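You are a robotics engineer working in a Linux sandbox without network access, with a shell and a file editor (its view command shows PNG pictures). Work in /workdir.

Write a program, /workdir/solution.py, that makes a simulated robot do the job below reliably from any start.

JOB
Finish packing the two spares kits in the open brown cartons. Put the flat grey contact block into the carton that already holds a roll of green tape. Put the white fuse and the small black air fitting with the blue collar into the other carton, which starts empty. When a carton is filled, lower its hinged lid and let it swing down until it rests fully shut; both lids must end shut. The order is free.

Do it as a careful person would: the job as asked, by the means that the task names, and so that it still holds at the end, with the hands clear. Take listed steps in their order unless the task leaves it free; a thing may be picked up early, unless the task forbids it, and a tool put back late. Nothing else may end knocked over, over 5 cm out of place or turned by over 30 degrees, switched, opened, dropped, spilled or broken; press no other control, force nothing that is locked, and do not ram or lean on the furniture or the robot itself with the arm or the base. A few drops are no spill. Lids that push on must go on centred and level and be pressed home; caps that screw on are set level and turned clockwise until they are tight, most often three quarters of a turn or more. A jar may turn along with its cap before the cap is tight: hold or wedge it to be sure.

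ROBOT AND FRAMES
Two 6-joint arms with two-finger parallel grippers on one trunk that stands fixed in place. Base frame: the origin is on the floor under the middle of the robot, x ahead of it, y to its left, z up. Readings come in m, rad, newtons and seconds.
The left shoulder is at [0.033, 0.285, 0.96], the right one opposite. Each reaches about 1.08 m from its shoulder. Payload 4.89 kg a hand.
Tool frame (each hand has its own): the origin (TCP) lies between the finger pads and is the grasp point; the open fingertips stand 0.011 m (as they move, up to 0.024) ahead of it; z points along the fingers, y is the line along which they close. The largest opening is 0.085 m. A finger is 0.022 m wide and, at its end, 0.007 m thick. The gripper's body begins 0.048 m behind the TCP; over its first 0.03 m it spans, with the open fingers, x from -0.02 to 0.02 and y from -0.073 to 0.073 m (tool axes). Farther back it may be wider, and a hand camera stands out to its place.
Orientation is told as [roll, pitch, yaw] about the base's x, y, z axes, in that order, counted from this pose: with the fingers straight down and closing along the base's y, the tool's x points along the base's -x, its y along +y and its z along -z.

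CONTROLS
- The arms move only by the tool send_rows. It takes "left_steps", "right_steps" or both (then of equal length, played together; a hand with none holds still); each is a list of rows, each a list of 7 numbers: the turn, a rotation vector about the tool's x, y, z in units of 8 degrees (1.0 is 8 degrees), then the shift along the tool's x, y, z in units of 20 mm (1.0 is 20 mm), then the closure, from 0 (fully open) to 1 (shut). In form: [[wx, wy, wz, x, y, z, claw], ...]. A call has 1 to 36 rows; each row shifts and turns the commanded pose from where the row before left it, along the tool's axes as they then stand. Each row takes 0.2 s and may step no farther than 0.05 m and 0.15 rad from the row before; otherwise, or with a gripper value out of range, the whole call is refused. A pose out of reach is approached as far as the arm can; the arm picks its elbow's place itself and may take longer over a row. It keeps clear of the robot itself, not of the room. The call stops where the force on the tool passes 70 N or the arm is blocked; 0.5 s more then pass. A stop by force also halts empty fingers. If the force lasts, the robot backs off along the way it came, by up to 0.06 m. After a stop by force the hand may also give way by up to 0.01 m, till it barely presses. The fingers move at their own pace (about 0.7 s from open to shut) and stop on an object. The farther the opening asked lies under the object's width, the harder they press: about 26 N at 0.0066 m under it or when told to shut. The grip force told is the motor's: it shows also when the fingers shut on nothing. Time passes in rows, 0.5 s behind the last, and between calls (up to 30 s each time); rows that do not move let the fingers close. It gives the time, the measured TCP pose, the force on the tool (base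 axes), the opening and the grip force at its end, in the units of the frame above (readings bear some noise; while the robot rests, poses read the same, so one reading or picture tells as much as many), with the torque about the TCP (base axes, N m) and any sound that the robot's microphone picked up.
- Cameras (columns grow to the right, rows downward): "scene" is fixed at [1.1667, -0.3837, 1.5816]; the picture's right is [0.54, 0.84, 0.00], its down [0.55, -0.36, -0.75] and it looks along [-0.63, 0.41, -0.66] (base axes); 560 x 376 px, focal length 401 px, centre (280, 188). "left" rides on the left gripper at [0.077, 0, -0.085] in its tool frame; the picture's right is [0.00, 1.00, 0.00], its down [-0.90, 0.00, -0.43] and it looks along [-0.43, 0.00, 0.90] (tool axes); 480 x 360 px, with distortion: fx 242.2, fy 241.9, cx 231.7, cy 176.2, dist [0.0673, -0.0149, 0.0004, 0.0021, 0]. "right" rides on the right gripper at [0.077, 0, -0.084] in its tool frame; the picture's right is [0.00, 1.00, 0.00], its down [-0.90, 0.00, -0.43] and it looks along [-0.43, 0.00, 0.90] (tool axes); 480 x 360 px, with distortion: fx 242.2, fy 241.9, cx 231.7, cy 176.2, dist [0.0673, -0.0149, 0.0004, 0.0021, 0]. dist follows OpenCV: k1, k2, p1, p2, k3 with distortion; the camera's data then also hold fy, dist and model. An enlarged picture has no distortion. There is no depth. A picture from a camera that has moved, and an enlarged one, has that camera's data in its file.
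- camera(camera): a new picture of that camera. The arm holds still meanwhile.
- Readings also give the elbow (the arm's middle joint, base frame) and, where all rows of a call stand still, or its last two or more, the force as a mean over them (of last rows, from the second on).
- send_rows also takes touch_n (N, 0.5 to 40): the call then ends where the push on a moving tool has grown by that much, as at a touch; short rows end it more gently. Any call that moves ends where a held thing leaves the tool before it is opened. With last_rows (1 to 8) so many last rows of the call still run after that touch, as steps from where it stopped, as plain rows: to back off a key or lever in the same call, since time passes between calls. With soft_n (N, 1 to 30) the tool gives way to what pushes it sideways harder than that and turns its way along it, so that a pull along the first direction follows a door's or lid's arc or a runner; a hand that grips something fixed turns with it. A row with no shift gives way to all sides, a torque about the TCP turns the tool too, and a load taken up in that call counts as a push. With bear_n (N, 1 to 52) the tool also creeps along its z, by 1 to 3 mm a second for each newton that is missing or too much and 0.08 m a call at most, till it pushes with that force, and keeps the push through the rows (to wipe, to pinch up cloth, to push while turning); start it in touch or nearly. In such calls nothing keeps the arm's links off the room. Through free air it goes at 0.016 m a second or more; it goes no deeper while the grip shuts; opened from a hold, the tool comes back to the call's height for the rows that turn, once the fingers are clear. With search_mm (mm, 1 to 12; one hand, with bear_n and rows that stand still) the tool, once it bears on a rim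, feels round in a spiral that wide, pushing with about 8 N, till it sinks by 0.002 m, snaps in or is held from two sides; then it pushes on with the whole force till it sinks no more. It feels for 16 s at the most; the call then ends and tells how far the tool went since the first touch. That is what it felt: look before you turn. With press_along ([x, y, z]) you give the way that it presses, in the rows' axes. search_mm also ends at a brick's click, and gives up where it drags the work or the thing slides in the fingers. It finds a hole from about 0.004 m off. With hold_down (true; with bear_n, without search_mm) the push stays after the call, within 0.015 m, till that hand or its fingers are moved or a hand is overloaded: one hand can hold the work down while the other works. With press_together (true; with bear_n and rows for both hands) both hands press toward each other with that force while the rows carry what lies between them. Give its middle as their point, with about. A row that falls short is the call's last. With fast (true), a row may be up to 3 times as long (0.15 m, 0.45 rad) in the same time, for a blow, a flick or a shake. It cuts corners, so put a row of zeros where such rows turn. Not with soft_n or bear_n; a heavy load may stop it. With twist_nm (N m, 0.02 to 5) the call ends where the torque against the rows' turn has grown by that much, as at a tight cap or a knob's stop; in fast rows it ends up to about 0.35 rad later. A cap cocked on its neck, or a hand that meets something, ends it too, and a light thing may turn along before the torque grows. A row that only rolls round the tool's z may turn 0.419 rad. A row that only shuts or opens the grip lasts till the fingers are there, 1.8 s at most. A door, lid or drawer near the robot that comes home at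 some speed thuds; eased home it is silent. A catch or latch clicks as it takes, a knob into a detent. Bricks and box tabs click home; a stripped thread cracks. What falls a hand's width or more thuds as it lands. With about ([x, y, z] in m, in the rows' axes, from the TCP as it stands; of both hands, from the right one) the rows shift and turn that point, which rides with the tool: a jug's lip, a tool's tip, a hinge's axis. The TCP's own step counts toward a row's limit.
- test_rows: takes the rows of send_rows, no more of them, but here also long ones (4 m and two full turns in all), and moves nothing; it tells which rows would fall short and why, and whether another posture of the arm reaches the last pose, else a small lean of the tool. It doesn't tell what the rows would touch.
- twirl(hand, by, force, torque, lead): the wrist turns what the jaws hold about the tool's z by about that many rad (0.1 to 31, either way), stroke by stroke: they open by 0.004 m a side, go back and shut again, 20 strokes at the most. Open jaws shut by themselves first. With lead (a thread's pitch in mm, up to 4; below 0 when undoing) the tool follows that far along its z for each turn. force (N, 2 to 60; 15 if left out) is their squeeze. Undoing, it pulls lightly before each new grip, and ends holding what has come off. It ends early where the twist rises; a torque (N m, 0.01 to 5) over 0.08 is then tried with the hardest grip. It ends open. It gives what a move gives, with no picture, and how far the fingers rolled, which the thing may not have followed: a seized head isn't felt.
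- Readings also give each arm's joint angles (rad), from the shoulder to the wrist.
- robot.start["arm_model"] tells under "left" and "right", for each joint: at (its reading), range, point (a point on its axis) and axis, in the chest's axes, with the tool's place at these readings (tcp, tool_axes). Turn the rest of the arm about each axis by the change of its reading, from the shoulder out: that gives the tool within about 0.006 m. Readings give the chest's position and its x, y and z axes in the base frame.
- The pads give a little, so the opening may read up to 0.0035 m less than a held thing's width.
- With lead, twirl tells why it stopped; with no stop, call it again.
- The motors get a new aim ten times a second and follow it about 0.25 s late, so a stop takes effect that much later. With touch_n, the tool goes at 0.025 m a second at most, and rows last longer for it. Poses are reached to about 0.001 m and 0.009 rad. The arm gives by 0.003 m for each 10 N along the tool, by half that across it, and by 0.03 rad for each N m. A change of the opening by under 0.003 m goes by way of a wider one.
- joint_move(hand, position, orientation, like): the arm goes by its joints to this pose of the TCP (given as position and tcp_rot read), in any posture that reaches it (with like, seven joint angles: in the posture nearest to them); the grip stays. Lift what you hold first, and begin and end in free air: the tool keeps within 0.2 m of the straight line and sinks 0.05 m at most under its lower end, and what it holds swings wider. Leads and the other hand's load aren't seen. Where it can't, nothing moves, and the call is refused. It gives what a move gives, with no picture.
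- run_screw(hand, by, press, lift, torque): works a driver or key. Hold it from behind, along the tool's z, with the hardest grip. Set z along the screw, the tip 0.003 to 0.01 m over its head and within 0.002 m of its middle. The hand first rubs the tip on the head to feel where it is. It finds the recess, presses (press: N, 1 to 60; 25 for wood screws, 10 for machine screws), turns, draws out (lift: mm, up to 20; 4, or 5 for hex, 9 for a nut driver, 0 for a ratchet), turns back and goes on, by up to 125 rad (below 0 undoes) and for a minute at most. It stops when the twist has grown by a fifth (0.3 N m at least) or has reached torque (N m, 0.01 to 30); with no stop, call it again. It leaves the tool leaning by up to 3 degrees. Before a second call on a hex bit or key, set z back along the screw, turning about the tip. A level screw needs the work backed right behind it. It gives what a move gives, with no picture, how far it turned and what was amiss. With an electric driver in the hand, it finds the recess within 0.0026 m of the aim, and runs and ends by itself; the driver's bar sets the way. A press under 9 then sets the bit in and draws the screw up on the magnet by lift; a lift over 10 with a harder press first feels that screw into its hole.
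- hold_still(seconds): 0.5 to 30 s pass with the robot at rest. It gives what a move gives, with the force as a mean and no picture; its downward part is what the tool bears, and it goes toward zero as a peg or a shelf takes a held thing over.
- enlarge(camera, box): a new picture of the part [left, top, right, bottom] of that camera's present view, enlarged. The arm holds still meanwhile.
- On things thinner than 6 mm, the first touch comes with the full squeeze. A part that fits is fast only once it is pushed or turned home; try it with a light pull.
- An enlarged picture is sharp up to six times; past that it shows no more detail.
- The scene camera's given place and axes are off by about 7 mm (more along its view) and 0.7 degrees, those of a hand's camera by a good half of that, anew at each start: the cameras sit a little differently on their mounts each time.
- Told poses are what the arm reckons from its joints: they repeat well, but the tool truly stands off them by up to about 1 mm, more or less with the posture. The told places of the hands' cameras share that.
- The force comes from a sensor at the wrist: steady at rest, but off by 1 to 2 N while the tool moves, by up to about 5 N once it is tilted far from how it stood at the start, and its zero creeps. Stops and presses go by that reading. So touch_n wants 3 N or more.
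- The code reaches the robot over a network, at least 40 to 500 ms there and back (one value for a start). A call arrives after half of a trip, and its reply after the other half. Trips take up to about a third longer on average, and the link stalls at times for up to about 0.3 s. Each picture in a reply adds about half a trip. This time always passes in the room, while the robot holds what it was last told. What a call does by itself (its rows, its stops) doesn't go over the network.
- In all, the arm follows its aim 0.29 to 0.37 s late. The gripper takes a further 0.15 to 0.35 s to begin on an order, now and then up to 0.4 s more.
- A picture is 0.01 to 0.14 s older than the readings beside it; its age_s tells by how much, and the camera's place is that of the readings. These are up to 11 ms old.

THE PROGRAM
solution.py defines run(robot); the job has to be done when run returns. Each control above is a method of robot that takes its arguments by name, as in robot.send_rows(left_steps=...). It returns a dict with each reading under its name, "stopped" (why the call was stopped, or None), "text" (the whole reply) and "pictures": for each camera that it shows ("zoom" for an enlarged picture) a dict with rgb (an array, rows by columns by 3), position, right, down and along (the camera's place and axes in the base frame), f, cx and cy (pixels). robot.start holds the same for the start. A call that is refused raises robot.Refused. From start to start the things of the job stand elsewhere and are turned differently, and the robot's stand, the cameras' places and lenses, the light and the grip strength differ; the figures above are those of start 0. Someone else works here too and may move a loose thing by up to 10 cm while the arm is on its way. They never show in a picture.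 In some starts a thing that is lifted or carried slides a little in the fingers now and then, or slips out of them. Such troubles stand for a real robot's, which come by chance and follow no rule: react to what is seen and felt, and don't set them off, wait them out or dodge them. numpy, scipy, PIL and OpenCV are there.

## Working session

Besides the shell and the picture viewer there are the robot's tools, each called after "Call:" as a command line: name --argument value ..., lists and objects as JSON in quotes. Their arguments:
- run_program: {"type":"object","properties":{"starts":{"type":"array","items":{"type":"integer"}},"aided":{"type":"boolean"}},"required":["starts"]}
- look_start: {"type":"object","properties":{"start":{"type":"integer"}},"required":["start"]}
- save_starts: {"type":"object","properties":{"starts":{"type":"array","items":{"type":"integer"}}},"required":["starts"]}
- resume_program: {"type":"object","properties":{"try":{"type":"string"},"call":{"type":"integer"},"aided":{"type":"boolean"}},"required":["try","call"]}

Start 0 reads:
time: 0.0
left_position: [0.5268, 0.1886, 1.1812]
left_tcp_rot: [-0.007, 0.002, 0.0]
left_force: [0.0, 0.0, 0.0]
left_ft_torque: [0.0, 0.0, 0.0]
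left_gripper_width: 0.0851
left_gripper_force: 0.0
left_joint angles: [0.197, 0.03, 0.0, 1.442, 1.473, 1.564, 0.197]
left_elbow: [0.0711, 0.4109, 1.3848]
right_position: [0.446, -0.163, 1.2228]
right_tcp_rot: [0.0, 0.0, -0.002]
right_force: [0.0, 0.0, 0.0]
right_ft_torque: [0.0, 0.0, 0.0]
right_gripper_width: 0.0851
right_gripper_force: 0.0
right_joint angles: [0.295, -0.093, 0.0, 1.454, 1.361, 1.571, 0.295]
right_elbow: [0.02, -0.425, 1.3829]
chest position: [0.0, 0.0001, 0.9599]
chest axes: [[1.0, 0.0, 0.0], [0.0, 1.0, 0.0], [0.0, 0.0, 1.0]]
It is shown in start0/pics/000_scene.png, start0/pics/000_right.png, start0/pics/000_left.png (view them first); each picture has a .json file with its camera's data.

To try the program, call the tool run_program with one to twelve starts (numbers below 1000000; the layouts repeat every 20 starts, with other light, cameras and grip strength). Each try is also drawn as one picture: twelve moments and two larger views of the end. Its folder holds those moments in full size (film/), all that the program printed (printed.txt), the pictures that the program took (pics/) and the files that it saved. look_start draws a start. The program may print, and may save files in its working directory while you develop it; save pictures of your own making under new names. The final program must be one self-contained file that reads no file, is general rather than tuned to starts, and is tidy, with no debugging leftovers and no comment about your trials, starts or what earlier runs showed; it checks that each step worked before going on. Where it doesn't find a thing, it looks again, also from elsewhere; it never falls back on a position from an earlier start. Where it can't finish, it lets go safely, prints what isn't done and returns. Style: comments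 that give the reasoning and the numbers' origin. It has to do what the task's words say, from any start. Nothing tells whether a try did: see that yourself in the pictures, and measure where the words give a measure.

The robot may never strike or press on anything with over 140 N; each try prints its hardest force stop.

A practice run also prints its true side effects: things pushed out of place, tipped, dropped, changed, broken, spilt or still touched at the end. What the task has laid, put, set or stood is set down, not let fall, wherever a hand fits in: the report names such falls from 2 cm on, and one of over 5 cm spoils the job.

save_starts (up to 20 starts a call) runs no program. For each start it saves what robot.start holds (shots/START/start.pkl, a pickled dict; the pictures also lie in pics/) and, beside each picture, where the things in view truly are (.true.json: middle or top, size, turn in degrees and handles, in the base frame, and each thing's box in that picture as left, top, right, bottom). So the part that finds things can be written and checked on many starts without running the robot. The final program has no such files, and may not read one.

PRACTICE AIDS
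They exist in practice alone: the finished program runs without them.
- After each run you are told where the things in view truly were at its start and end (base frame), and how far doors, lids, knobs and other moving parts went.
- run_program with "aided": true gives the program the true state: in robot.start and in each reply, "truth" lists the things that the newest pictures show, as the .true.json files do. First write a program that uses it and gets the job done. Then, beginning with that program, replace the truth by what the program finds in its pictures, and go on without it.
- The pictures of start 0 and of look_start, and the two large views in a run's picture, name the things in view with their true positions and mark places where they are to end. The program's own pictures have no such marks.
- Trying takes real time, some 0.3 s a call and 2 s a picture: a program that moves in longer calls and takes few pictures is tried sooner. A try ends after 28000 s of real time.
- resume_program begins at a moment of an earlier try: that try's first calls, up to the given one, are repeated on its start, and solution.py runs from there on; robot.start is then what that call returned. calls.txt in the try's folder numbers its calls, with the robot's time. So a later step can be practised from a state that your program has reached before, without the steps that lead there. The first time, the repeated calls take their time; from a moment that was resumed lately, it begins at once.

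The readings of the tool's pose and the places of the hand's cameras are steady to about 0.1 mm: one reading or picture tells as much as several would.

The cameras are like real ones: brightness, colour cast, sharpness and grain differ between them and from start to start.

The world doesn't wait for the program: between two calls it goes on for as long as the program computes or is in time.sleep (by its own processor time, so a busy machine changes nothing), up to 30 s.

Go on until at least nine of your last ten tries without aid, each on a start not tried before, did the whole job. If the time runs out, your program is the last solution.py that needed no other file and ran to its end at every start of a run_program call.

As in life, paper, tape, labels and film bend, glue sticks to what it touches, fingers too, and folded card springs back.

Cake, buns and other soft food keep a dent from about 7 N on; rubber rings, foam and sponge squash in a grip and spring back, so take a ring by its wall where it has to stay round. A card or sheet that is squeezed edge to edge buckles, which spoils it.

```bash
cd /workdir; ls -laR . | head -50; cat start0/pics/*.json; nproc; free -g; python3 -c "import cv2, scipy, numpy; print(cv2.__version__, scipy.__version__, numpy.__version__)"; pip list 2>/dev/null
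```

```text
.:
total 16
drwxr-xr-x  4 agent agent 4096 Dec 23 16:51 .
drwxr-xr-x 22 root  root  4096 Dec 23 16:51 ..
drwxr-xr-x  2 agent agent 4096 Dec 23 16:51 pics
drwxr-xr-x  3 agent agent 4096 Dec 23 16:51 start0

./pics:
total 8
drwxr-xr-x 2 agent agent 4096 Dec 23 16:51 .
drwxr-xr-x 4 agent agent 4096 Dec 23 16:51 ..

./start0:
total 12
drwxr-xr-x 3 agent agent 4096 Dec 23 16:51 .
drwxr-xr-x 4 agent agent 4096 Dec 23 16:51 ..
drwxr-xr-x 2 agent agent 4096 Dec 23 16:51 pics

./start0/pics:
total 816
drwxr-xr-x 2 agent agent   4096 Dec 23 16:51 .
drwxr-xr-x 3 agent agent   4096 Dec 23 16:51 ..
-rw-r--r-- 1 agent agent    272 Jan  1  1970 000_left.json
-rw-r--r-- 1 agent agent 261035 Jan  1  1970 000_left.png
-rw-r--r-- 1 agent agent    274 Jan  1  1970 000_right.json
-rw-r--r-- 1 agent agent 199270 Jan  1  1970 000_right.png
-rw-r--r-- 1 agent agent    198 Jan  1  1970 000_scene.json
-rw-r--r-- 1 agent agent 348449 Jan  1  1970 000_scene.png
{"position": [0.45, 0.1881, 1.2666], "right": [0.0003, 1.0, -0.0062], "down": [0.9028, 0.0024, 0.4301], "along": [0.4301, -0.0057, -0.9028], "f": 242.2, "cx": 231.7, "cy": 176.2, "fy": 241.9, "dist": [0.0673, -0.0149, 0.0004, 0.0021, 0], "model": "radial", "age_s": 0.027}{"position": [0.3685, -0.1629, 1.308], "right": [0.002, 1.0, -0.0001], "down": [0.9022, -0.0018, 0.4314], "along": [0.4314, -0.0009, -0.9022], "f": 242.2, "cx": 231.7, "cy": 176.2, "fy": 241.9, "dist": [0.0673, -0.0149, 0.0004, 0.0021, 0], "model": "radial", "age_s": 0.022}{"position": [1.1667, -0.3837, 1.5816], "right": [0.5431, 0.8397, 0.0], "down": [0.5523, -0.3572, -0.7532], "along": [-0.6325, 0.4091, -0.6578], "f": 400.8, "cx": 280.0, "cy": 188.0, "age_s": 0.058}2
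               total        used        free      shared  buff/cache   available
Mem:               3           0           3           0           0           3
Swap:              0           0           0
4.12.0 1.16.1 2.3.5
```

View /workdir/start0/pics/000_scene.png

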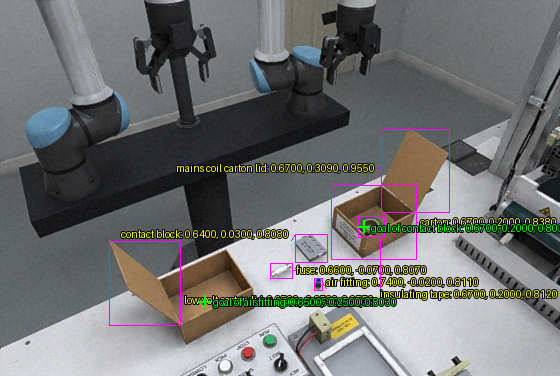

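View /workdir/start0/pics/000_right.png

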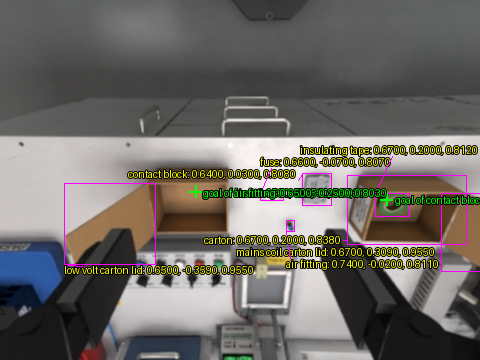

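View /workdir/start0/pics/000_left.png

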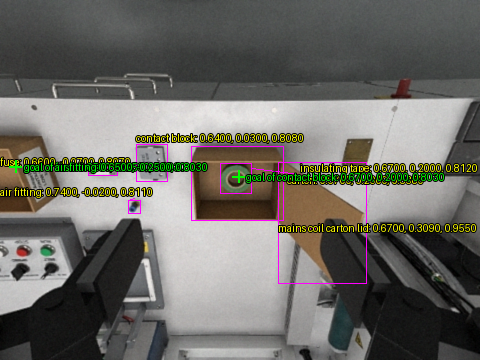

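Call:
save_starts --starts '[0,1,2,3,4,5,6,7,8,9,10,11,12,13,14,15,16,17,18,19]'

```text
shots/0: start.pkl, pics/000_scene.true.json, pics/000_right.true.json, pics/000_left.true.json
shots/1: start.pkl, pics/000_scene.true.json, pics/000_right.true.json, pics/000_left.true.json
shots/2: start.pkl, pics/000_scene.true.json, pics/000_right.true.json, pics/000_left.true.json
shots/3: start.pkl, pics/000_scene.true.json, pics/000_right.true.json, pics/000_left.true.json
shots/4: start.pkl, pics/000_scene.true.json, pics/000_right.true.json, pics/000_left.true.json
shots/5: start.pkl, pics/000_scene.true.json, pics/000_right.true.json, pics/000_left.true.json
shots/6: start.pkl, pics/000_scene.true.json, pics/000_right.true.json, pics/000_left.true.json
shots/7: start.pkl, pics/000_scene.true.json, pics/000_right.true.json, pics/000_left.true.json
shots/8: start.pkl, pics/000_scene.true.json, pics/000_right.true.json, pics/000_left.true.json
shots/9: start.pkl, pics/000_scene.true.json, pics/000_right.true.json, pics/000_left.true.json
shots/10: start.pkl, pics/000_scene.true.json, pics/000_right.true.json, pics/000_left.true.json
shots/11: start.pkl, pics/000_scene.true.json, pics/000_right.true.json, pics/000_left.true.json
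shots/12: start.pkl, pics/000_scene.true.json, pics/000_right.true.json, pics/000_left.true.json
shots/13: start.pkl, pics/000_scene.true.json, pics/000_right.true.json, pics/000_left.true.json
shots/14: start.pkl, pics/000_scene.true.json, pics/000_right.true.json, pics/000_left.true.json
shots/15: start.pkl, pics/000_scene.true.json, pics/000_right.true.json, pics/000_left.true.json
shots/16: start.pkl, pics/000_scene.true.json, pics/000_right.true.json, pics/000_left.true.json
shots/17: start.pkl, pics/000_scene.true.json, pics/000_right.true.json, pics/000_left.true.json
shots/18: start.pkl, pics/000_scene.true.json, pics/000_right.true.json, pics/000_left.true.json
shots/19: start.pkl, pics/000_scene.true.json, pics/000_right.true.json, pics/000_left.true.json
```

```bash
cd /workdir; ls shots/0 shots/0/pics; cat shots/0/pics/000_scene.true.json; echo; python3 -c "
import pickle
s=pickle.load(open('shots/0/start.pkl','rb'))
for k,v in s.items():
    if k=='pictures':
        for c,p in v.items(): print(c,{a:(b if a!='rgb' else b.shape) for a,b in p.items()})
    else: print(k,repr(v))
"
```

```text
shots/0:
pics
start.pkl

shots/0/pics:
000_left.json
000_left.png
000_left.true.json
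000_right.json
000_right.png
000_right.true.json
000_scene.json
000_scene.png
000_scene.true.json
{"time_s": 0.0, "things": [{"name": "contact block", "centre": [0.64, 0.03, 0.808], "size": [0.052, 0.076, 0.016], "yaw": -90.0, "tilt": 0, "foot_top_z": [0.8, 0.816], "box": [295, 234, 327, 262]}, {"name": "mains coil carton", "top": [0.67, 0.2, 0.803], "size": [0.116, 0.152], "yaw": 0.0}, {"name": "mains coil carton lid", "centre": [0.67, 0.309, 0.955], "handles": [[0.67, 0.336, 1.031]], "moves": "turns", "axis": [-1.0, 0.0, 0.0], "pivot": [0.67, 0.28, 0.877], "now": 110.1, "shut_open": [0.0, 150.0], "box": [381, 129, 449, 212]}, {"name": "fuse", "centre": [0.66, -0.07, 0.807], "size": [0.051, 0.014, 0.014], "yaw": -90.0, "tilt": 0, "foot_top_z": [0.8, 0.814], "box": [270, 263, 292, 278]}, {"name": "low volt carton", "top": [0.65, -0.25, 0.803], "size": [0.116, 0.152], "yaw": -180.0}, {"name": "air fitting", "centre": [0.74, -0.02, 0.811], "size": [0.018, 0.018, 0.022], "yaw": -90.0, "tilt": 0, "foot_top_z": [0.8, 0.822], "box": [314, 278, 322, 290]}, {"name": "low volt carton lid", "centre": [0.65, -0.359, 0.955], "handles": [[0.65, -0.386, 1.031]], "moves": "turns", "axis": [1.0, 0.0, 0.0], "pivot": [0.65, -0.33, 0.877], "now": 110.1, "shut_open": [0.0, 150.0], "box": [109, 241, 180, 325]}, {"name": "carton", "centre": [0.67, 0.2, 0.838], "size": [0.124, 0.16, 0.076], "yaw": 0.0, "tilt": 0, "foot_top_z": [0.8, 0.876], "box": [331, 185, 416, 259]}, {"name": "insulating tape", "centre": [0.67, 0.2, 0.812], "size": [0.062, 0.062, 0.019], "yaw": -90.0, "tilt": 0, "foot_top_z": [0.803, 0.822], "box": [358, 216, 384, 237]}]}
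stopped None
text 'time: 0.0\nleft_position: [0.5268, 0.1886, 1.1812]\nleft_tcp_rot: [-0.007, 0.002, 0.0]\nleft_force: [0.0, 0.0, 0.0]\nleft_ft_torque: [0.0, 0.0, 0.0]\nleft_gripper_width: 0.0851\nleft_gripper_force: 0.0\nleft_joint angles: [0.197, 0.03, 0.0, 1.442, 1.473, 1.564, 0.197]\nleft_elbow: [0.0711, 0.4109, 1.3848]\nright_position: [0.446, -0.163, 1.2228]\nright_tcp_rot: [0.0, 0.0, -0.002]\nright_force: [0.0, 0.0, 0.0]\nright_ft_torque: [0.0, 0.0, 0.0]\nright_gripper_width: 0.0851\nright_gripper_force: 0.0\nright_joint angles: [0.295, -0.093, 0.0, 1.454, 1.361, 1.571, 0.295]\nright_elbow: [0.02, -0.425, 1.3829]\nchest position: [0.0, 0.0001, 0.9599]\nchest axes: [[1.0, 0.0, 0.0], [0.0, 1.0, 0.0], [0.0, 0.0, 1.0]]'
time 0.0
left_position [0.5268, 0.1886, 1.1812]
left_tcp_rot [-0.007, 0.002, 0.0]
left_force [0.0, 0.0, 0.0]
left_ft_torque [0.0, 0.0, 0.0]
left_gripper_width 0.0851
left_gripper_force 0.0
left_joint angles [0.197, 0.03, 0.0, 1.442, 1.473, 1.564, 0.197]
left_elbow [0.0711, 0.4109, 1.3848]
right_position [0.446, -0.163, 1.2228]
right_tcp_rot [0.0, 0.0, -0.002]
right_force [0.0, 0.0, 0.0]
right_ft_torque [0.0, 0.0, 0.0]
right_gripper_width 0.0851
right_gripper_force 0.0
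right_joint angles [0.295, -0.093, 0.0, 1.454, 1.361, 1.571, 0.295]
right_elbow [0.02, -0.425, 1.3829]
chest position [0.0, 0.0001, 0.9599]
chest axes [[1.0, 0.0, 0.0], [0.0, 1.0, 0.0], [0.0, 0.0, 1.0]]
scene {'position': array([ 1.1667, -0.3837,  1.5816]), 'right': array([0.5431, 0.8397, 0.    ]), 'down': array([ 0.5523, -0.3572, -0.7532]), 'along': array([-0.6325,  0.4091, -0.6578]), 'f': 400.8, 'cx': 280.0, 'cy': 188.0, 'age_s': 0.058, 'rgb': (376, 560, 3)}
right {'position': array([ 0.3685, -0.1629,  1.308 ]), 'right': array([ 2.e-03,  1.e+00, -1.e-04]), 'down': array([ 0.9022, -0.0018,  0.4314]), 'along': array([ 4.314e-01, -9.000e-04, -9.022e-01]), 'f': 242.2, 'cx': 231.7, 'cy': 176.2, 'fy': 241.9, 'dist': array([ 0.0673, -0.0149,  0.0004,  0.0021,  0.    ]), 'model': 'radial', 'age_s': 0.022, 'rgb': (360, 480, 3)}
left {'position': array([0.45  , 0.1881, 1.2666]), 'right': array([ 3.0e-04,  1.0e+00, -6.2e-03]), 'down': array([0.9028, 0.0024, 0.4301]), 'along': array([ 0.4301, -0.0057, -0.9028]), 'f': 242.2, 'cx': 231.7, 'cy': 176.2, 'fy': 241.9, 'dist': array([ 0.0673, -0.0149,  0.0004,  0.0021,  0.    ]), 'model': 'radial', 'age_s': 0.027, 'rgb': (360, 480, 3)}
arm_model {'left': {'at': [0.1967, 0.03037, 0.0, 1.44182, 1.47236, 1.56416, 0.19705], 'range': [[-2.96706, 2.96706], [-1.65806, 1.95477], [0.0, 0.0], [0.03491, 2.86234], [-1.15192, 4.76475], [-2.96706, 2.96706], [-3.05433, 3.05433]], 'point': [[0.06, 0.42, 0.0], [0.033, 0.2847, 0.0], [0.033, 0.2847, 0.0], [0.0713, 0.4106, 0.4248], [0.4539, 0.3344, 0.4634], [0.4291, 0.2099, 0.4634], [0.527, 0.1897, 0.3634]], 'axis': [[0.0, 0.0, -1.0], [0.1953, 0.9807, 0.0], [0.0, 0.0, 0.0], [0.1953, 0.9807, 0.0], [-0.1953, -0.9807, 0.0], [0.9807, -0.1953, 0.0003], [0.001, 0.0066, 1.0]], 'slides': [False, False, False, False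, False, False, False], 'tcp': [0.5269, 0.1887, 0.2214], 'tool_axes': [[-1.0, -0.0004, 0.001], [-0.0004, 1.0, -0.0066], [-0.001, -0.0066, -1.0]]}, 'right': {'at': [0.29461, -0.09285, 0.0, 1.45421, 1.36136, 1.57132, 0.29583], 'range': [[-2.96706, 2.96706], [-1.65806, 1.95477], [0.0, 0.0], [0.03491, 2.86234], [-1.15192, 4.76475], [-2.96706, 2.96706], [-3.05433, 3.05433]], 'point': [[0.06, -0.42, 0.0], [0.0199, -0.2879, 0.0], [0.0199, -0.2879, 0.0], [0.0202, -0.4248, 0.4232], [0.3871, -0.3134, 0.5047], [0.3503, -0.1919, 0.5047], [0.446, -0.1629, 0.4047]], 'axis': [[0.0, 0.0, 1.0], [-0.2904, 0.9569, 0.0], [0.0, 0.0, 0.0], [-0.2904, 0.9569, 0.0], [0.2904, -0.9569, 0.0], [-0.9569, -0.2904, -0.0001], [0.0003, -0.0004, -1.0]], 'slides': [False, False, False, False, False, False, False], 'tcp': [0.446, -0.1629, 0.2627], 'tool_axes': [[-1.0, 0.0011, -0.0003], [0.0011, 1.0, -0.0004], [0.0003, -0.0004, -1.0]]}}
```

```bash
cd /workdir; python3 -c "
import json,pickle
for i in range(20):
    s=pickle.load(open(f'shots/{i}/start.pkl','rb'))
    print('---',i,s['left_position'],s['left_tcp_rot'],s['right_position'],s['right_tcp_rot'],s['chest position'], s['pictures']['scene']['position'], s['pictures']['scene']['f'],s['pictures']['left']['f'])
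    seen={}
    for c in ['scene','left','right']:
        for t in json.load(open(f'shots/{i}/pics/000_{c}.true.json'))['things']:
            seen.setdefault(t['name'],t)
    for n in sorted(seen):
        t=dict(seen[n]);t.pop('box',0);t.pop('name');t.pop('moves',0);t.pop('shut_open',0)
        print('  ',n,' '.join(f'{k}={v}' for k,v in t.items()))
"
```

```text
--- 0 [0.5268, 0.1886, 1.1812] [-0.007, 0.002, 0.0] [0.446, -0.163, 1.2228] [0.0, 0.0, -0.002] [0.0, 0.0001, 0.9599] [ 1.1667 -0.3837  1.5816] 400.8 242.2
   air fitting centre=[0.74, -0.02, 0.811] size=[0.018, 0.018, 0.022] yaw=-90.0 tilt=0 foot_top_z=[0.8, 0.822]
   carton centre=[0.67, 0.2, 0.838] size=[0.124, 0.16, 0.076] yaw=0.0 tilt=0 foot_top_z=[0.8, 0.876]
   contact block centre=[0.64, 0.03, 0.808] size=[0.052, 0.076, 0.016] yaw=-90.0 tilt=0 foot_top_z=[0.8, 0.816]
   fuse centre=[0.66, -0.07, 0.807] size=[0.051, 0.014, 0.014] yaw=-90.0 tilt=0 foot_top_z=[0.8, 0.814]
   insulating tape centre=[0.67, 0.2, 0.812] size=[0.062, 0.062, 0.019] yaw=-90.0 tilt=0 foot_top_z=[0.803, 0.822]
   low volt carton top=[0.65, -0.25, 0.803] size=[0.116, 0.152] yaw=-180.0
   low volt carton lid centre=[0.65, -0.359, 0.955] handles=[[0.65, -0.386, 1.031]] axis=[1.0, 0.0, 0.0] pivot=[0.65, -0.33, 0.877] now=110.1
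   mains coil carton top=[0.67, 0.2, 0.803] size=[0.116, 0.152] yaw=0.0
   mains coil carton lid centre=[0.67, 0.309, 0.955] handles=[[0.67, 0.336, 1.031]] axis=[-1.0, 0.0, 0.0] pivot=[0.67, 0.28, 0.877] now=110.1
--- 1 [0.5095, 0.2341, 1.2242] [0.0, 0.0, 0.0] [0.4327, -0.1936, 1.2508] [0.0, 0.0, -0.001] [-0.0, 0.0001, 0.9599] [1.0705 0.3465 1.699 ] 439.9 242.2
   air fitting centre=[0.74, 0.03, 0.811] size=[0.018, 0.018, 0.022] yaw=-90.0 tilt=0 foot_top_z=[0.8, 0.822]
   carton centre=[0.67, 0.25, 0.838] size=[0.124, 0.16, 0.076] yaw=0.0 tilt=0 foot_top_z=[0.8, 0.876]
   contact block centre=[0.64, 0.08, 0.808] size=[0.052, 0.076, 0.016] yaw=-90.0 tilt=0 foot_top_z=[0.8, 0.816]
   fuse centre=[0.66, -0.02, 0.807] size=[0.051, 0.014, 0.014] yaw=-90.0 tilt=0 foot_top_z=[0.8, 0.814]
   insulating tape centre=[0.67, 0.25, 0.812] size=[0.062, 0.062, 0.019] yaw=-90.0 tilt=0 foot_top_z=[0.803, 0.822]
   low volt carton top=[0.65, -0.2, 0.803] size=[0.116, 0.152] yaw=180.0
   low volt carton lid centre=[0.65, -0.309, 0.955] handles=[[0.65, -0.336, 1.031]] axis=[1.0, 0.0, 0.0] pivot=[0.65, -0.28, 0.877] now=110.1
   mains coil carton top=[0.67, 0.25, 0.803] size=[0.116, 0.152] yaw=0.0
   mains coil carton lid centre=[0.67, 0.358, 0.955] handles=[[0.67, 0.386, 1.031]] axis=[-1.0, 0.0, 0.0] pivot=[0.67, 0.33, 0.877] now=110.1
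--- 2 [0.4579, 0.123, 1.2003] [0.0, 0.0, 0.0] [0.5599, -0.3762, 1.2012] [-0.002, -0.002, 0.0] [0.0, 0.0001, 0.96] [1.1761 0.0272 1.5761] 469.6 242.2
   air fitting centre=[0.64, -0.07, 0.811] size=[0.018, 0.018, 0.022] yaw=-90.0 tilt=0 foot_top_z=[0.8, 0.822]
   carton centre=[0.55, -0.3, 0.838] size=[0.124, 0.16, 0.076] yaw=180.0 tilt=0 foot_top_z=[0.8, 0.876]
   contact block centre=[0.54, -0.02, 0.808] size=[0.052, 0.076, 0.016] yaw=-90.0 tilt=0 foot_top_z=[0.8, 0.816]
   fuse centre=[0.56, -0.12, 0.807] size=[0.051, 0.014, 0.014] yaw=-90.0 tilt=0 foot_top_z=[0.8, 0.814]
   jaw switch centre=[0.77, -0.374, 0.861] handles=[[0.77, -0.374, 0.867]] axis=[0.0, 0.0, -1.0] pivot=[0.77, -0.374, 0.851] now=-45.0
   low volt carton top=[0.55, -0.3, 0.803] size=[0.116, 0.152] yaw=180.0
   low volt carton lid centre=[0.55, -0.409, 0.955] handles=[[0.55, -0.436, 1.031]] axis=[1.0, 0.0, 0.0] pivot=[0.55, -0.38, 0.877] now=110.1
   lower button centre=[0.72, -0.386, 0.858] handles=[[0.72, -0.386, 0.862]] axis=[0.0, 0.0, -1.0] now=-0.0
   mains coil carton top=[0.57, 0.15, 0.803] size=[0.116, 0.152] yaw=0.0
   mains coil carton lid centre=[0.57, 0.258, 0.955] handles=[[0.57, 0.286, 1.031]] axis=[-1.0, 0.0, 0.0] pivot=[0.57, 0.23, 0.877] now=110.1
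   mark button centre=[0.72, -0.48, 0.858] handles=[[0.72, -0.48, 0.862]] axis=[0.0, 0.0, -1.0] now=-0.0
   pick button centre=[0.72, -0.339, 0.858] handles=[[0.72, -0.339, 0.862]] axis=[0.0, 0.0, -1.0] now=-0.0
   run button centre=[0.72, -0.245, 0.858] handles=[[0.72, -0.245, 0.862]] axis=[0.0, 0.0, -1.0] now=-0.0
   stop button centre=[0.72, -0.292, 0.858] handles=[[0.72, -0.292, 0.862]] axis=[0.0, 0.0, -1.0] now=-0.0
   test button centre=[0.72, -0.433, 0.858] handles=[[0.72, -0.433, 0.862]] axis=[0.0, 0.0, -1.0] now=-0.0
--- 3 [0.4633, 0.1015, 1.1816] [0.0, 0.0, 0.0] [0.4779, -0.2926, 1.2574] [0.001, 0.0, 0.0] [0.0003, -0.0001, 0.96] [ 1.1846 -0.5371  1.4702] 386.7 242.2
   air fitting centre=[0.74, -0.07, 0.811] size=[0.018, 0.018, 0.022] yaw=-90.0 tilt=0 foot_top_z=[0.8, 0.822]
   carton centre=[0.67, 0.15, 0.838] size=[0.124, 0.16, 0.076] yaw=0.0 tilt=0 foot_top_z=[0.8, 0.876]
   contact block centre=[0.64, -0.02, 0.808] size=[0.052, 0.076, 0.016] yaw=-90.0 tilt=0 foot_top_z=[0.8, 0.816]
   fuse centre=[0.66, -0.12, 0.807] size=[0.051, 0.014, 0.014] yaw=-90.0 tilt=0 foot_top_z=[0.8, 0.814]
   insulating tape centre=[0.67, 0.15, 0.812] size=[0.062, 0.062, 0.019] yaw=-90.0 tilt=0 foot_top_z=[0.803, 0.822]
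   low volt carton top=[0.65, -0.3, 0.803] size=[0.116, 0.152] yaw=-180.0
   low volt carton lid centre=[0.65, -0.409, 0.955] handles=[[0.65, -0.436, 1.031]] axis=[1.0, 0.0, 0.0] pivot=[0.65, -0.38, 0.877] now=110.1
   mains coil carton top=[0.67, 0.15, 0.803] size=[0.116, 0.152] yaw=0.0
   mains coil carton lid centre=[0.67, 0.259, 0.955] handles=[[0.67, 0.286, 1.031]] axis=[-1.0, 0.0, 0.0] pivot=[0.67, 0.23, 0.877] now=110.1
--- 4 [0.5409, 0.1489, 1.1736] [0.0, -0.002, 0.0] [0.4984, -0.2565, 1.2413] [0.0, 0.0, 0.0] [-0.0001, 0.0001, 0.9599] [1.2685 0.164  1.6024] 476.6 242.2
   air fitting centre=[0.79, -0.07, 0.811] size=[0.018, 0.018, 0.022] yaw=-90.0 tilt=0 foot_top_z=[0.8, 0.822]
   carton centre=[0.72, 0.15, 0.838] size=[0.124, 0.16, 0.076] yaw=0.0 tilt=0 foot_top_z=[0.8, 0.876]
   contact block centre=[0.69, -0.02, 0.808] size=[0.052, 0.076, 0.016] yaw=-90.0 tilt=0 foot_top_z=[0.8, 0.816]
   fuse centre=[0.71, -0.12, 0.807] size=[0.051, 0.014, 0.014] yaw=-90.0 tilt=0 foot_top_z=[0.8, 0.814]
   insulating tape centre=[0.72, 0.15, 0.812] size=[0.062, 0.062, 0.019] yaw=-90.0 tilt=0 foot_top_z=[0.803, 0.822]
   low volt carton top=[0.7, -0.3, 0.803] size=[0.116, 0.152] yaw=180.0
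   low volt carton lid centre=[0.7, -0.409, 0.955] handles=[[0.7, -0.436, 1.031]] axis=[1.0, 0.0, 0.0] pivot=[0.7, -0.38, 0.877] now=110.1
   mains coil carton top=[0.72, 0.15, 0.803] size=[0.116, 0.152] yaw=0.0
   mains coil carton lid centre=[0.72, 0.258, 0.955] handles=[[0.72, 0.286, 1.031]] axis=[-1.0, 0.0, 0.0] pivot=[0.72, 0.23, 0.877] now=110.1
--- 5 [0.4968, 0.2599, 1.1941] [0.0, 0.0, 0.002] [0.3817, -0.07, 1.2343] [0.0, 0.0, 0.0] [-0.0001, 0.0, 0.9599] [1.1268 0.3513 1.6264] 472.3 242.2
   air fitting centre=[0.69, 0.08, 0.811] size=[0.018, 0.018, 0.022] yaw=-90.0 tilt=0 foot_top_z=[0.8, 0.822]
   carton centre=[0.62, 0.3, 0.838] size=[0.124, 0.16, 0.076] yaw=0.0 tilt=0 foot_top_z=[0.8, 0.876]
   contact block centre=[0.59, 0.13, 0.808] size=[0.052, 0.076, 0.016] yaw=-90.0 tilt=0 foot_top_z=[0.8, 0.816]
   fuse centre=[0.61, 0.03, 0.807] size=[0.051, 0.014, 0.014] yaw=-90.0 tilt=0 foot_top_z=[0.8, 0.814]
   insulating tape centre=[0.62, 0.3, 0.812] size=[0.062, 0.062, 0.019] yaw=-90.0 tilt=0 foot_top_z=[0.803, 0.822]
   low volt carton top=[0.6, -0.15, 0.803] size=[0.116, 0.152] yaw=-180.0
   low volt carton lid centre=[0.6, -0.259, 0.955] handles=[[0.6, -0.286, 1.031]] axis=[1.0, 0.0, 0.0] pivot=[0.6, -0.23, 0.877] now=110.1
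   mains coil carton top=[0.62, 0.3, 0.803] size=[0.116, 0.152] yaw=0.0
   mains coil carton lid centre=[0.62, 0.409, 0.955] handles=[[0.62, 0.436, 1.031]] axis=[-1.0, 0.0, 0.0] pivot=[0.62, 0.38, 0.877] now=110.1
--- 6 [0.3761, 0.0967, 1.2639] [0.0, 0.0, 0.0] [0.4769, -0.2944, 1.2025] [-0.001, -0.003, -0.003] [-0.0, -0.0, 0.9601] [0.9444 0.411  1.6296] 505.3 242.2
   air fitting centre=[0.64, -0.07, 0.811] size=[0.018, 0.018, 0.022] yaw=-90.0 tilt=0 foot_top_z=[0.8, 0.822]
   belt speed dial centre=[0.77, -0.313, 0.861] handles=[[0.77, -0.313, 0.867]] axis=[0.0, 0.0, -1.0] pivot=[0.77, -0.313, 0.851] now=0.0
   carton centre=[0.55, -0.3, 0.838] size=[0.124, 0.16, 0.076] yaw=-180.0 tilt=0 foot_top_z=[0.8, 0.876]
   contact block centre=[0.54, -0.02, 0.808] size=[0.052, 0.076, 0.016] yaw=-90.0 tilt=0 foot_top_z=[0.8, 0.816]
   fuse centre=[0.56, -0.12, 0.807] size=[0.051, 0.014, 0.014] yaw=-90.0 tilt=0 foot_top_z=[0.8, 0.814]
   low volt carton top=[0.55, -0.3, 0.803] size=[0.116, 0.152] yaw=-180.0
   low volt carton lid centre=[0.55, -0.409, 0.955] handles=[[0.55, -0.436, 1.031]] axis=[1.0, 0.0, 0.0] pivot=[0.55, -0.38, 0.877] now=110.1
   lower button centre=[0.72, -0.386, 0.858] handles=[[0.72, -0.386, 0.862]] axis=[0.0, 0.0, -1.0] now=-0.0
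   mains coil carton top=[0.57, 0.15, 0.803] size=[0.116, 0.152] yaw=0.0
   mains coil carton lid centre=[0.57, 0.259, 0.955] handles=[[0.57, 0.286, 1.031]] axis=[-1.0, 0.0, 0.0] pivot=[0.57, 0.23, 0.877] now=110.1
   pick button centre=[0.72, -0.339, 0.858] handles=[[0.72, -0.339, 0.862]] axis=[0.0, 0.0, -1.0] now=-0.0
   run button centre=[0.72, -0.245, 0.858] handles=[[0.72, -0.245, 0.862]] axis=[0.0, 0.0, -1.0] now=-0.0
   stop button centre=[0.72, -0.292, 0.858] handles=[[0.72, -0.292, 0.862]] axis=[0.0, 0.0, -1.0] now=-0.0
   test button centre=[0.72, -0.433, 0.858] handles=[[0.72, -0.433, 0.862]] axis=[0.0, 0.0, -1.0] now=-0.0
--- 7 [0.5077, 0.2368, 1.2316] [0.0, 0.0, 0.002] [0.5235, -0.2006, 1.1622] [0.0, 0.0, 0.0] [-0.0, -0.0, 0.9598] [1.1004 0.3405 1.7381] 514.2 242.2
   air fitting centre=[0.79, 0.08, 0.811] size=[0.018, 0.018, 0.022] yaw=-90.0 tilt=0 foot_top_z=[0.8, 0.822]
   carton centre=[0.7, -0.15, 0.838] size=[0.124, 0.16, 0.076] yaw=180.0 tilt=0 foot_top_z=[0.8, 0.876]
   contact block centre=[0.69, 0.13, 0.808] size=[0.052, 0.076, 0.016] yaw=-90.0 tilt=0 foot_top_z=[0.8, 0.816]
   fuse centre=[0.71, 0.03, 0.807] size=[0.051, 0.014, 0.014] yaw=-90.0 tilt=0 foot_top_z=[0.8, 0.814]
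   low volt carton top=[0.7, -0.15, 0.803] size=[0.116, 0.152] yaw=180.0
   low volt carton lid centre=[0.7, -0.259, 0.955] handles=[[0.7, -0.286, 1.031]] axis=[1.0, 0.0, 0.0] pivot=[0.7, -0.23, 0.877] now=110.1
   mains coil carton top=[0.72, 0.3, 0.803] size=[0.116, 0.152] yaw=0.0
   mains coil carton lid centre=[0.72, 0.408, 0.955] handles=[[0.72, 0.436, 1.031]] axis=[-1.0, 0.0, 0.0] pivot=[0.72, 0.38, 0.877] now=110.1
--- 8 [0.5057, 0.2421, 1.192] [0.0, 0.002, 0.0] [0.452, -0.1437, 1.1903] [0.0, -0.002, 0.0] [0.0001, -0.0002, 0.9598] [1.1492 0.2434 1.6266] 480.6 242.2
   air fitting centre=[0.69, 0.03, 0.811] size=[0.018, 0.018, 0.022] yaw=-90.0 tilt=0 foot_top_z=[0.8, 0.822]
   carton centre=[0.62, 0.25, 0.838] size=[0.124, 0.16, 0.076] yaw=0.0 tilt=0 foot_top_z=[0.8, 0.876]
   contact block centre=[0.59, 0.08, 0.808] size=[0.052, 0.076, 0.016] yaw=-90.0 tilt=0 foot_top_z=[0.8, 0.816]
   fuse centre=[0.61, -0.02, 0.807] size=[0.051, 0.014, 0.014] yaw=-90.0 tilt=0 foot_top_z=[0.8, 0.814]
   insulating tape centre=[0.62, 0.25, 0.812] size=[0.062, 0.062, 0.019] yaw=-90.0 tilt=0 foot_top_z=[0.803, 0.822]
   low volt carton top=[0.6, -0.2, 0.803] size=[0.116, 0.152] yaw=-180.0
   low volt carton lid centre=[0.6, -0.309, 0.955] handles=[[0.6, -0.336, 1.031]] axis=[1.0, 0.0, 0.0] pivot=[0.6, -0.28, 0.877] now=110.1
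   mains coil carton top=[0.62, 0.25, 0.803] size=[0.116, 0.152] yaw=0.0
   mains coil carton lid centre=[0.62, 0.359, 0.955] handles=[[0.62, 0.386, 1.031]] axis=[-1.0, 0.0, 0.0] pivot=[0.62, 0.33, 0.877] now=110.1
--- 9 [0.3817, 0.0706, 1.2269] [0.0, 0.0, 0.0] [0.463, -0.316, 1.2435] [0.0, 0.0, 0.0] [0.0001, 0.0001, 0.9601] [1.1812 0.03   1.7106] 442.8 242.2
   air fitting centre=[0.84, -0.12, 0.811] size=[0.018, 0.018, 0.022] yaw=-90.0 tilt=0 foot_top_z=[0.8, 0.822]
   contact block centre=[0.74, -0.07, 0.808] size=[0.052, 0.076, 0.016] yaw=-90.0 tilt=0 foot_top_z=[0.8, 0.816]
   fuse centre=[0.76, -0.17, 0.807] size=[0.051, 0.014, 0.014] yaw=-90.0 tilt=0 foot_top_z=[0.8, 0.814]
   low volt carton top=[0.75, -0.35, 0.803] size=[0.116, 0.152] yaw=-180.0
   low volt carton lid centre=[0.75, -0.459, 0.955] handles=[[0.75, -0.486, 1.031]] axis=[1.0, 0.0, 0.0] pivot=[0.75, -0.43, 0.877] now=110.1
   mains coil carton top=[0.77, 0.1, 0.803] size=[0.116, 0.152] yaw=0.0
   mains coil carton lid centre=[0.77, 0.209, 0.955] handles=[[0.77, 0.236, 1.031]] axis=[-1.0, 0.0, 0.0] pivot=[0.77, 0.18, 0.877] now=110.1
--- 10 [0.5731, 0.2758, 1.1812] [0.0, 0.0, 0.0] [0.4441, -0.1668, 1.2157] [0.0, -0.002, 0.0] [0.0001, -0.0, 0.9601] [1.2986 0.3198 1.5412] 453.3 242.2
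   air fitting centre=[0.84, -0.02, 0.811] size=[0.018, 0.018, 0.022] yaw=-90.0 tilt=0 foot_top_z=[0.8, 0.822]
   carton centre=[0.77, 0.2, 0.838] size=[0.124, 0.16, 0.076] yaw=0.0 tilt=0 foot_top_z=[0.8, 0.876]
   contact block centre=[0.74, 0.03, 0.808] size=[0.052, 0.076, 0.016] yaw=-90.0 tilt=0 foot_top_z=[0.8, 0.816]
   fuse centre=[0.76, -0.07, 0.807] size=[0.051, 0.014, 0.014] yaw=-90.0 tilt=0 foot_top_z=[0.8, 0.814]
   insulating tape centre=[0.77, 0.2, 0.812] size=[0.062, 0.062, 0.019] yaw=-90.0 tilt=0 foot_top_z=[0.803, 0.822]
   low volt carton top=[0.75, -0.25, 0.803] size=[0.116, 0.152] yaw=-180.0
   low volt carton lid centre=[0.75, -0.359, 0.955] handles=[[0.75, -0.386, 1.031]] axis=[1.0, 0.0, 0.0] pivot=[0.75, -0.33, 0.877] now=110.1
   mains coil carton top=[0.77, 0.2, 0.803] size=[0.116, 0.152] yaw=0.0
   mains coil carton lid centre=[0.77, 0.309, 0.955] handles=[[0.77, 0.336, 1.031]] axis=[-1.0, 0.0, 0.0] pivot=[0.77, 0.28, 0.877] now=110.1
   worn jaw pad centre=[0.72, 0.44, 0.802] size=[0.049, 0.058, 0.003] yaw=-90.0 tilt=0 foot_top_z=[0.8, 0.803]
--- 11 [0.5368, 0.3057, 1.1719] [0.0, 0.0, -0.002] [0.5323, -0.1748, 1.1649] [0.0, 0.0, 0.0] [-0.0001, 0.0001, 0.9598] [ 0.9776 -0.0178  1.7672] 466.3 242.2
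   air fitting centre=[0.64, 0.03, 0.811] size=[0.018, 0.018, 0.022] yaw=-90.0 tilt=0 foot_top_z=[0.8, 0.822]
   belt direction switch centre=[0.77, -0.152, 0.861] handles=[[0.77, -0.152, 0.867]] axis=[0.0, 0.0, -1.0] pivot=[0.77, -0.152, 0.851] now=45.0
   belt speed dial centre=[0.77, -0.213, 0.861] handles=[[0.77, -0.213, 0.867]] axis=[0.0, 0.0, -1.0] pivot=[0.77, -0.213, 0.851] now=0.0
   carton centre=[0.55, -0.2, 0.838] size=[0.124, 0.16, 0.076] yaw=-180.0 tilt=0 foot_top_z=[0.8, 0.876]
   contact block centre=[0.54, 0.08, 0.808] size=[0.052, 0.076, 0.016] yaw=-90.0 tilt=0 foot_top_z=[0.8, 0.816]
   fuse centre=[0.56, -0.02, 0.807] size=[0.051, 0.014, 0.014] yaw=-90.0 tilt=0 foot_top_z=[0.8, 0.814]
   insulating tape centre=[0.57, 0.25, 0.812] size=[0.062, 0.062, 0.019] yaw=-90.0 tilt=0 foot_top_z=[0.803, 0.822]
   low volt carton top=[0.55, -0.2, 0.803] size=[0.116, 0.152] yaw=-180.0
   low volt carton lid centre=[0.55, -0.309, 0.955] handles=[[0.55, -0.336, 1.031]] axis=[1.0, 0.0, 0.0] pivot=[0.55, -0.28, 0.877] now=110.1
   lower button centre=[0.72, -0.286, 0.858] handles=[[0.72, -0.286, 0.862]] axis=[0.0, 0.0, -1.0] now=-0.0
   mains coil carton top=[0.57, 0.25, 0.803] size=[0.116, 0.152] yaw=0.0
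   mains coil carton lid centre=[0.57, 0.359, 0.955] handles=[[0.57, 0.386, 1.031]] axis=[-1.0, 0.0, 0.0] pivot=[0.57, 0.33, 0.877] now=110.1
   pick button centre=[0.72, -0.239, 0.858] handles=[[0.72, -0.239, 0.862]] axis=[0.0, 0.0, -1.0] now=-0.0
   run button centre=[0.72, -0.145, 0.858] handles=[[0.72, -0.145, 0.862]] axis=[0.0, 0.0, -1.0] now=-0.0
   stop button centre=[0.72, -0.192, 0.858] handles=[[0.72, -0.192, 0.862]] axis=[0.0, 0.0, -1.0] now=-0.0
--- 12 [0.5495, 0.3043, 1.1661] [0.0, 0.0, -0.002] [0.4513, -0.1465, 1.2327] [0.0, 0.0, 0.0] [-0.0001, -0.0, 0.9602] [1.1056 0.1322 1.6502] 462.9 242.2
   air fitting centre=[0.64, 0.03, 0.811] size=[0.018, 0.018, 0.022] yaw=-90.0 tilt=0 foot_top_z=[0.8, 0.822]
   carton centre=[0.57, 0.25, 0.838] size=[0.124, 0.16, 0.076] yaw=0.0 tilt=0 foot_top_z=[0.8, 0.876]
   contact block centre=[0.54, 0.08, 0.808] size=[0.052, 0.076, 0.016] yaw=-90.0 tilt=0 foot_top_z=[0.8, 0.816]
   fuse centre=[0.56, -0.02, 0.807] size=[0.051, 0.014, 0.014] yaw=-90.0 tilt=0 foot_top_z=[0.8, 0.814]
   insulating tape centre=[0.57, 0.25, 0.812] size=[0.062, 0.062, 0.019] yaw=-90.0 tilt=0 foot_top_z=[0.803, 0.822]
   low volt carton top=[0.55, -0.2, 0.803] size=[0.116, 0.152] yaw=180.0
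   low volt carton lid centre=[0.55, -0.309, 0.955] handles=[[0.55, -0.336, 1.031]] axis=[1.0, 0.0, 0.0] pivot=[0.55, -0.28, 0.877] now=110.1
   mains coil carton top=[0.57, 0.25, 0.803] size=[0.116, 0.152] yaw=0.0
   mains coil carton lid centre=[0.57, 0.358, 0.955] handles=[[0.57, 0.386, 1.031]] axis=[-1.0, 0.0, 0.0] pivot=[0.57, 0.33, 0.877] now=110.1
   motor connector centre=[0.801, 0.454, 0.866] axis=[1.0, 0.0, 0.0] pivot=[0.802, 0.463, 0.88] now=0.0
   worn jaw pad centre=[0.52, 0.49, 0.802] size=[0.049, 0.058, 0.003] yaw=-90.0 tilt=0 foot_top_z=[0.8, 0.803]
--- 13 [0.5182, 0.2146, 1.1699] [0.0, 0.0, 0.0] [0.3718, -0.1115, 1.2633] [0.0, 0.002, -0.002] [0.0001, 0.0001, 0.9601] [ 1.2301 -0.2741  1.5867] 394.3 242.2
   air fitting centre=[0.79, 0.03, 0.811] size=[0.018, 0.018, 0.022] yaw=-90.0 tilt=0 foot_top_z=[0.8, 0.822]
   carton centre=[0.72, 0.25, 0.838] size=[0.124, 0.16, 0.076] yaw=0.0 tilt=0 foot_top_z=[0.8, 0.876]
   contact block centre=[0.69, 0.08, 0.808] size=[0.052, 0.076, 0.016] yaw=-90.0 tilt=0 foot_top_z=[0.8, 0.816]
   fuse centre=[0.71, -0.02, 0.807] size=[0.051, 0.014, 0.014] yaw=-90.0 tilt=0 foot_top_z=[0.8, 0.814]
   insulating tape centre=[0.72, 0.25, 0.812] size=[0.062, 0.062, 0.019] yaw=-90.0 tilt=0 foot_top_z=[0.803, 0.822]
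   low volt carton top=[0.7, -0.2, 0.803] size=[0.116, 0.152] yaw=180.0
   low volt carton lid centre=[0.7, -0.309, 0.955] handles=[[0.7, -0.336, 1.031]] axis=[1.0, 0.0, 0.0] pivot=[0.7, -0.28, 0.877] now=110.1
   mains coil carton top=[0.72, 0.25, 0.803] size=[0.116, 0.152] yaw=0.0
   mains coil carton lid centre=[0.72, 0.358, 0.955] handles=[[0.72, 0.386, 1.031]] axis=[-1.0, 0.0, 0.0] pivot=[0.72, 0.33, 0.877] now=110.1
--- 14 [0.514, 0.2234, 1.2163] [0.0, 0.0, -0.002] [0.4186, -0.223, 1.2616] [0.0, 0.0, 0.0] [0.0003, 0.0002, 0.9601] [1.2137 0.4304 1.5055] 423.0 242.2
   air fitting centre=[0.79, -0.02, 0.811] size=[0.018, 0.018, 0.022] yaw=-90.0 tilt=0 foot_top_z=[0.8, 0.822]
   carton centre=[0.72, 0.2, 0.838] size=[0.124, 0.16, 0.076] yaw=0.0 tilt=0 foot_top_z=[0.8, 0.876]
   contact block centre=[0.69, 0.03, 0.808] size=[0.052, 0.076, 0.016] yaw=-90.0 tilt=0 foot_top_z=[0.8, 0.816]
   fuse centre=[0.71, -0.07, 0.807] size=[0.051, 0.014, 0.014] yaw=-90.0 tilt=0 foot_top_z=[0.8, 0.814]
   low volt carton top=[0.7, -0.25, 0.803] size=[0.116, 0.152] yaw=180.0
   low volt carton lid centre=[0.7, -0.359, 0.955] handles=[[0.7, -0.386, 1.031]] axis=[1.0, 0.0, 0.0] pivot=[0.7, -0.33, 0.877] now=110.1
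   mains coil carton top=[0.72, 0.2, 0.803] size=[0.116, 0.152] yaw=0.0
   mains coil carton lid centre=[0.72, 0.308, 0.955] handles=[[0.72, 0.336, 1.031]] axis=[-1.0, 0.0, 0.0] pivot=[0.72, 0.28, 0.877] now=110.1
--- 15 [0.4158, 0.2274, 1.2659] [-0.002, 0.002, 0.002] [0.3624, -0.1385, 1.2638] [0.003, 0.0, 0.0] [-0.0001, 0.0, 0.96] [1.1676 0.0317 1.6469] 461.9 242.2
   air fitting centre=[0.69, 0.03, 0.811] size=[0.018, 0.018, 0.022] yaw=-90.0 tilt=0 foot_top_z=[0.8, 0.822]
   contact block centre=[0.59, 0.08, 0.808] size=[0.052, 0.076, 0.016] yaw=-90.0 tilt=0 foot_top_z=[0.8, 0.816]
   fuse centre=[0.61, -0.02, 0.807] size=[0.051, 0.014, 0.014] yaw=-90.0 tilt=0 foot_top_z=[0.8, 0.814]
   low volt carton top=[0.6, -0.2, 0.803] size=[0.116, 0.152] yaw=-180.0
   low volt carton lid centre=[0.6, -0.309, 0.955] handles=[[0.6, -0.336, 1.031]] axis=[1.0, 0.0, 0.0] pivot=[0.6, -0.28, 0.877] now=110.1
   mains coil carton top=[0.62, 0.25, 0.803] size=[0.116, 0.152] yaw=0.0
   mains coil carton lid centre=[0.62, 0.359, 0.955] handles=[[0.62, 0.386, 1.031]] axis=[-1.0, 0.0, 0.0] pivot=[0.62, 0.33, 0.877] now=110.1
--- 16 [0.4654, 0.0925, 1.1888] [0.0, 0.0, 0.0] [0.4815, -0.2873, 1.1877] [0.0, -0.003, 0.0] [-0.0001, -0.0001, 0.96] [ 1.1871 -0.0902  1.733 ] 466.3 242.2
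   air fitting centre=[0.79, -0.12, 0.811] size=[0.018, 0.018, 0.022] yaw=-90.0 tilt=0 foot_top_z=[0.8, 0.822]
   carton centre=[0.7, -0.35, 0.838] size=[0.124, 0.16, 0.076] yaw=-180.0 tilt=0 foot_top_z=[0.8, 0.876]
   contact block centre=[0.69, -0.07, 0.808] size=[0.052, 0.076, 0.016] yaw=-90.0 tilt=0 foot_top_z=[0.8, 0.816]
   fuse centre=[0.71, -0.17, 0.807] size=[0.051, 0.014, 0.014] yaw=-90.0 tilt=0 foot_top_z=[0.8, 0.814]
   low volt carton top=[0.7, -0.35, 0.803] size=[0.116, 0.152] yaw=-180.0
   low volt carton lid centre=[0.7, -0.459, 0.955] handles=[[0.7, -0.486, 1.031]] axis=[1.0, 0.0, 0.0] pivot=[0.7, -0.43, 0.877] now=110.1
   mains coil carton top=[0.72, 0.1, 0.803] size=[0.116, 0.152] yaw=0.0
   mains coil carton lid centre=[0.72, 0.209, 0.955] handles=[[0.72, 0.236, 1.031]] axis=[-1.0, 0.0, 0.0] pivot=[0.72, 0.18, 0.877] now=110.1
--- 17 [0.5264, 0.1916, 1.1644] [0.0, 0.0, 0.0] [0.4946, -0.2644, 1.1709] [0.0, 0.0, 0.0] [-0.0002, 0.0, 0.96] [ 1.2471 -0.8061  1.6536] 516.5 242.2
   air fitting centre=[0.64, -0.07, 0.811] size=[0.018, 0.018, 0.022] yaw=-90.0 tilt=0 foot_top_z=[0.8, 0.822]
   carton centre=[0.57, 0.15, 0.838] size=[0.124, 0.16, 0.076] yaw=0.0 tilt=0 foot_top_z=[0.8, 0.876]
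   contact block centre=[0.54, -0.02, 0.808] size=[0.052, 0.076, 0.016] yaw=-90.0 tilt=0 foot_top_z=[0.8, 0.816]
   front clamp jaw centre=[0.783, 0.471, 1.114] axis=[-1.0, 0.0, 0.0] now=-0.0
   fuse centre=[0.56, -0.12, 0.807] size=[0.051, 0.014, 0.014] yaw=-90.0 tilt=0 foot_top_z=[0.8, 0.814]
   insulating tape centre=[0.57, 0.15, 0.812] size=[0.062, 0.062, 0.019] yaw=-90.0 tilt=0 foot_top_z=[0.803, 0.822]
   lift head centre=[0.827, 0.465, 1.189] axis=[0.0, 0.0, -1.0] now=-0.0
   low volt carton top=[0.55, -0.3, 0.803] size=[0.116, 0.152] yaw=-180.0
   low volt carton lid centre=[0.55, -0.409, 0.955] handles=[[0.55, -0.436, 1.031]] axis=[1.0, 0.0, 0.0] pivot=[0.55, -0.38, 0.877] now=110.1
   lower button centre=[0.72, -0.386, 0.858] handles=[[0.72, -0.386, 0.862]] axis=[0.0, 0.0, -1.0] now=-0.0
   mains coil carton top=[0.57, 0.15, 0.803] size=[0.116, 0.152] yaw=0.0
   mains coil carton lid centre=[0.57, 0.259, 0.955] handles=[[0.57, 0.286, 1.031]] axis=[-1.0, 0.0, 0.0] pivot=[0.57, 0.23, 0.877] now=110.1
   pick button centre=[0.72, -0.339, 0.858] handles=[[0.72, -0.339, 0.862]] axis=[0.0, 0.0, -1.0] now=-0.0
   run button centre=[0.72, -0.245, 0.858] handles=[[0.72, -0.245, 0.862]] axis=[0.0, 0.0, -1.0] now=-0.0
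   stop button centre=[0.72, -0.292, 0.858] handles=[[0.72, -0.292, 0.862]] axis=[0.0, 0.0, -1.0] now=-0.0
--- 18 [0.3807, 0.0744, 1.2179] [0.0, 0.0, 0.0] [0.5014, -0.2508, 1.1697] [0.0, 0.0, 0.0] [-0.0, -0.0001, 0.9601] [ 1.229  -0.5102  1.5368] 360.8 242.2
   air fitting centre=[0.84, -0.12, 0.811] size=[0.018, 0.018, 0.022] yaw=-90.0 tilt=0 foot_top_z=[0.8, 0.822]
   carton centre=[0.75, -0.35, 0.838] size=[0.124, 0.16, 0.076] yaw=180.0 tilt=0 foot_top_z=[0.8, 0.876]
   contact block centre=[0.74, -0.07, 0.808] size=[0.052, 0.076, 0.016] yaw=-90.0 tilt=0 foot_top_z=[0.8, 0.816]
   fuse centre=[0.76, -0.17, 0.807] size=[0.051, 0.014, 0.014] yaw=-90.0 tilt=0 foot_top_z=[0.8, 0.814]
   low volt carton top=[0.75, -0.35, 0.803] size=[0.116, 0.152] yaw=180.0
   low volt carton lid centre=[0.75, -0.459, 0.955] handles=[[0.75, -0.486, 1.031]] axis=[1.0, 0.0, 0.0] pivot=[0.75, -0.43, 0.877] now=110.1
   mains coil carton top=[0.77, 0.1, 0.803] size=[0.116, 0.152] yaw=0.0
   mains coil carton lid centre=[0.77, 0.208, 0.955] handles=[[0.77, 0.236, 1.031]] axis=[-1.0, 0.0, 0.0] pivot=[0.77, 0.18, 0.877] now=110.1
--- 19 [0.4536, 0.1383, 1.1915] [0.0, 0.002, 0.0] [0.4293, -0.201, 1.2415] [0.002, 0.0, 0.002] [0.0001, -0.0, 0.9601] [1.1775 0.0347 1.7374] 452.4 242.2
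   air fitting centre=[0.84, -0.07, 0.811] size=[0.018, 0.018, 0.022] yaw=-90.0 tilt=0 foot_top_z=[0.8, 0.822]
   contact block centre=[0.74, -0.02, 0.808] size=[0.052, 0.076, 0.016] yaw=-90.0 tilt=0 foot_top_z=[0.8, 0.816]
   fuse centre=[0.76, -0.12, 0.807] size=[0.051, 0.014, 0.014] yaw=-90.0 tilt=0 foot_top_z=[0.8, 0.814]
   low volt carton top=[0.75, -0.3, 0.803] size=[0.116, 0.152] yaw=180.0
   low volt carton lid centre=[0.75, -0.409, 0.955] handles=[[0.75, -0.436, 1.031]] axis=[1.0, 0.0, 0.0] pivot=[0.75, -0.38, 0.877] now=110.1
   mains coil carton top=[0.77, 0.15, 0.803] size=[0.116, 0.152] yaw=0.0
   mains coil carton lid centre=[0.77, 0.258, 0.955] handles=[[0.77, 0.286, 1.031]] axis=[-1.0, 0.0, 0.0] pivot=[0.77, 0.23, 0.877] now=110.1
```

```bash
cd /workdir; mkdir -p dev; python3 -c "
import pickle,numpy as np
from PIL import Image
for k in range(0,20,10):
  for cam in ['scene','left','right']:
    ims=[pickle.load(open(f'shots/{i}/start.pkl','rb'))['pictures'][cam]['rgb'] for i in range(k,k+10)]
    ims+= [ims[0]*0]*2
    Image.fromarray(np.vstack([np.hstack(ims[j:j+3]) for j in range(0,12,3)])).save(f'dev/m_{cam}_{k}.png')
"
```

```text
(no output)
```

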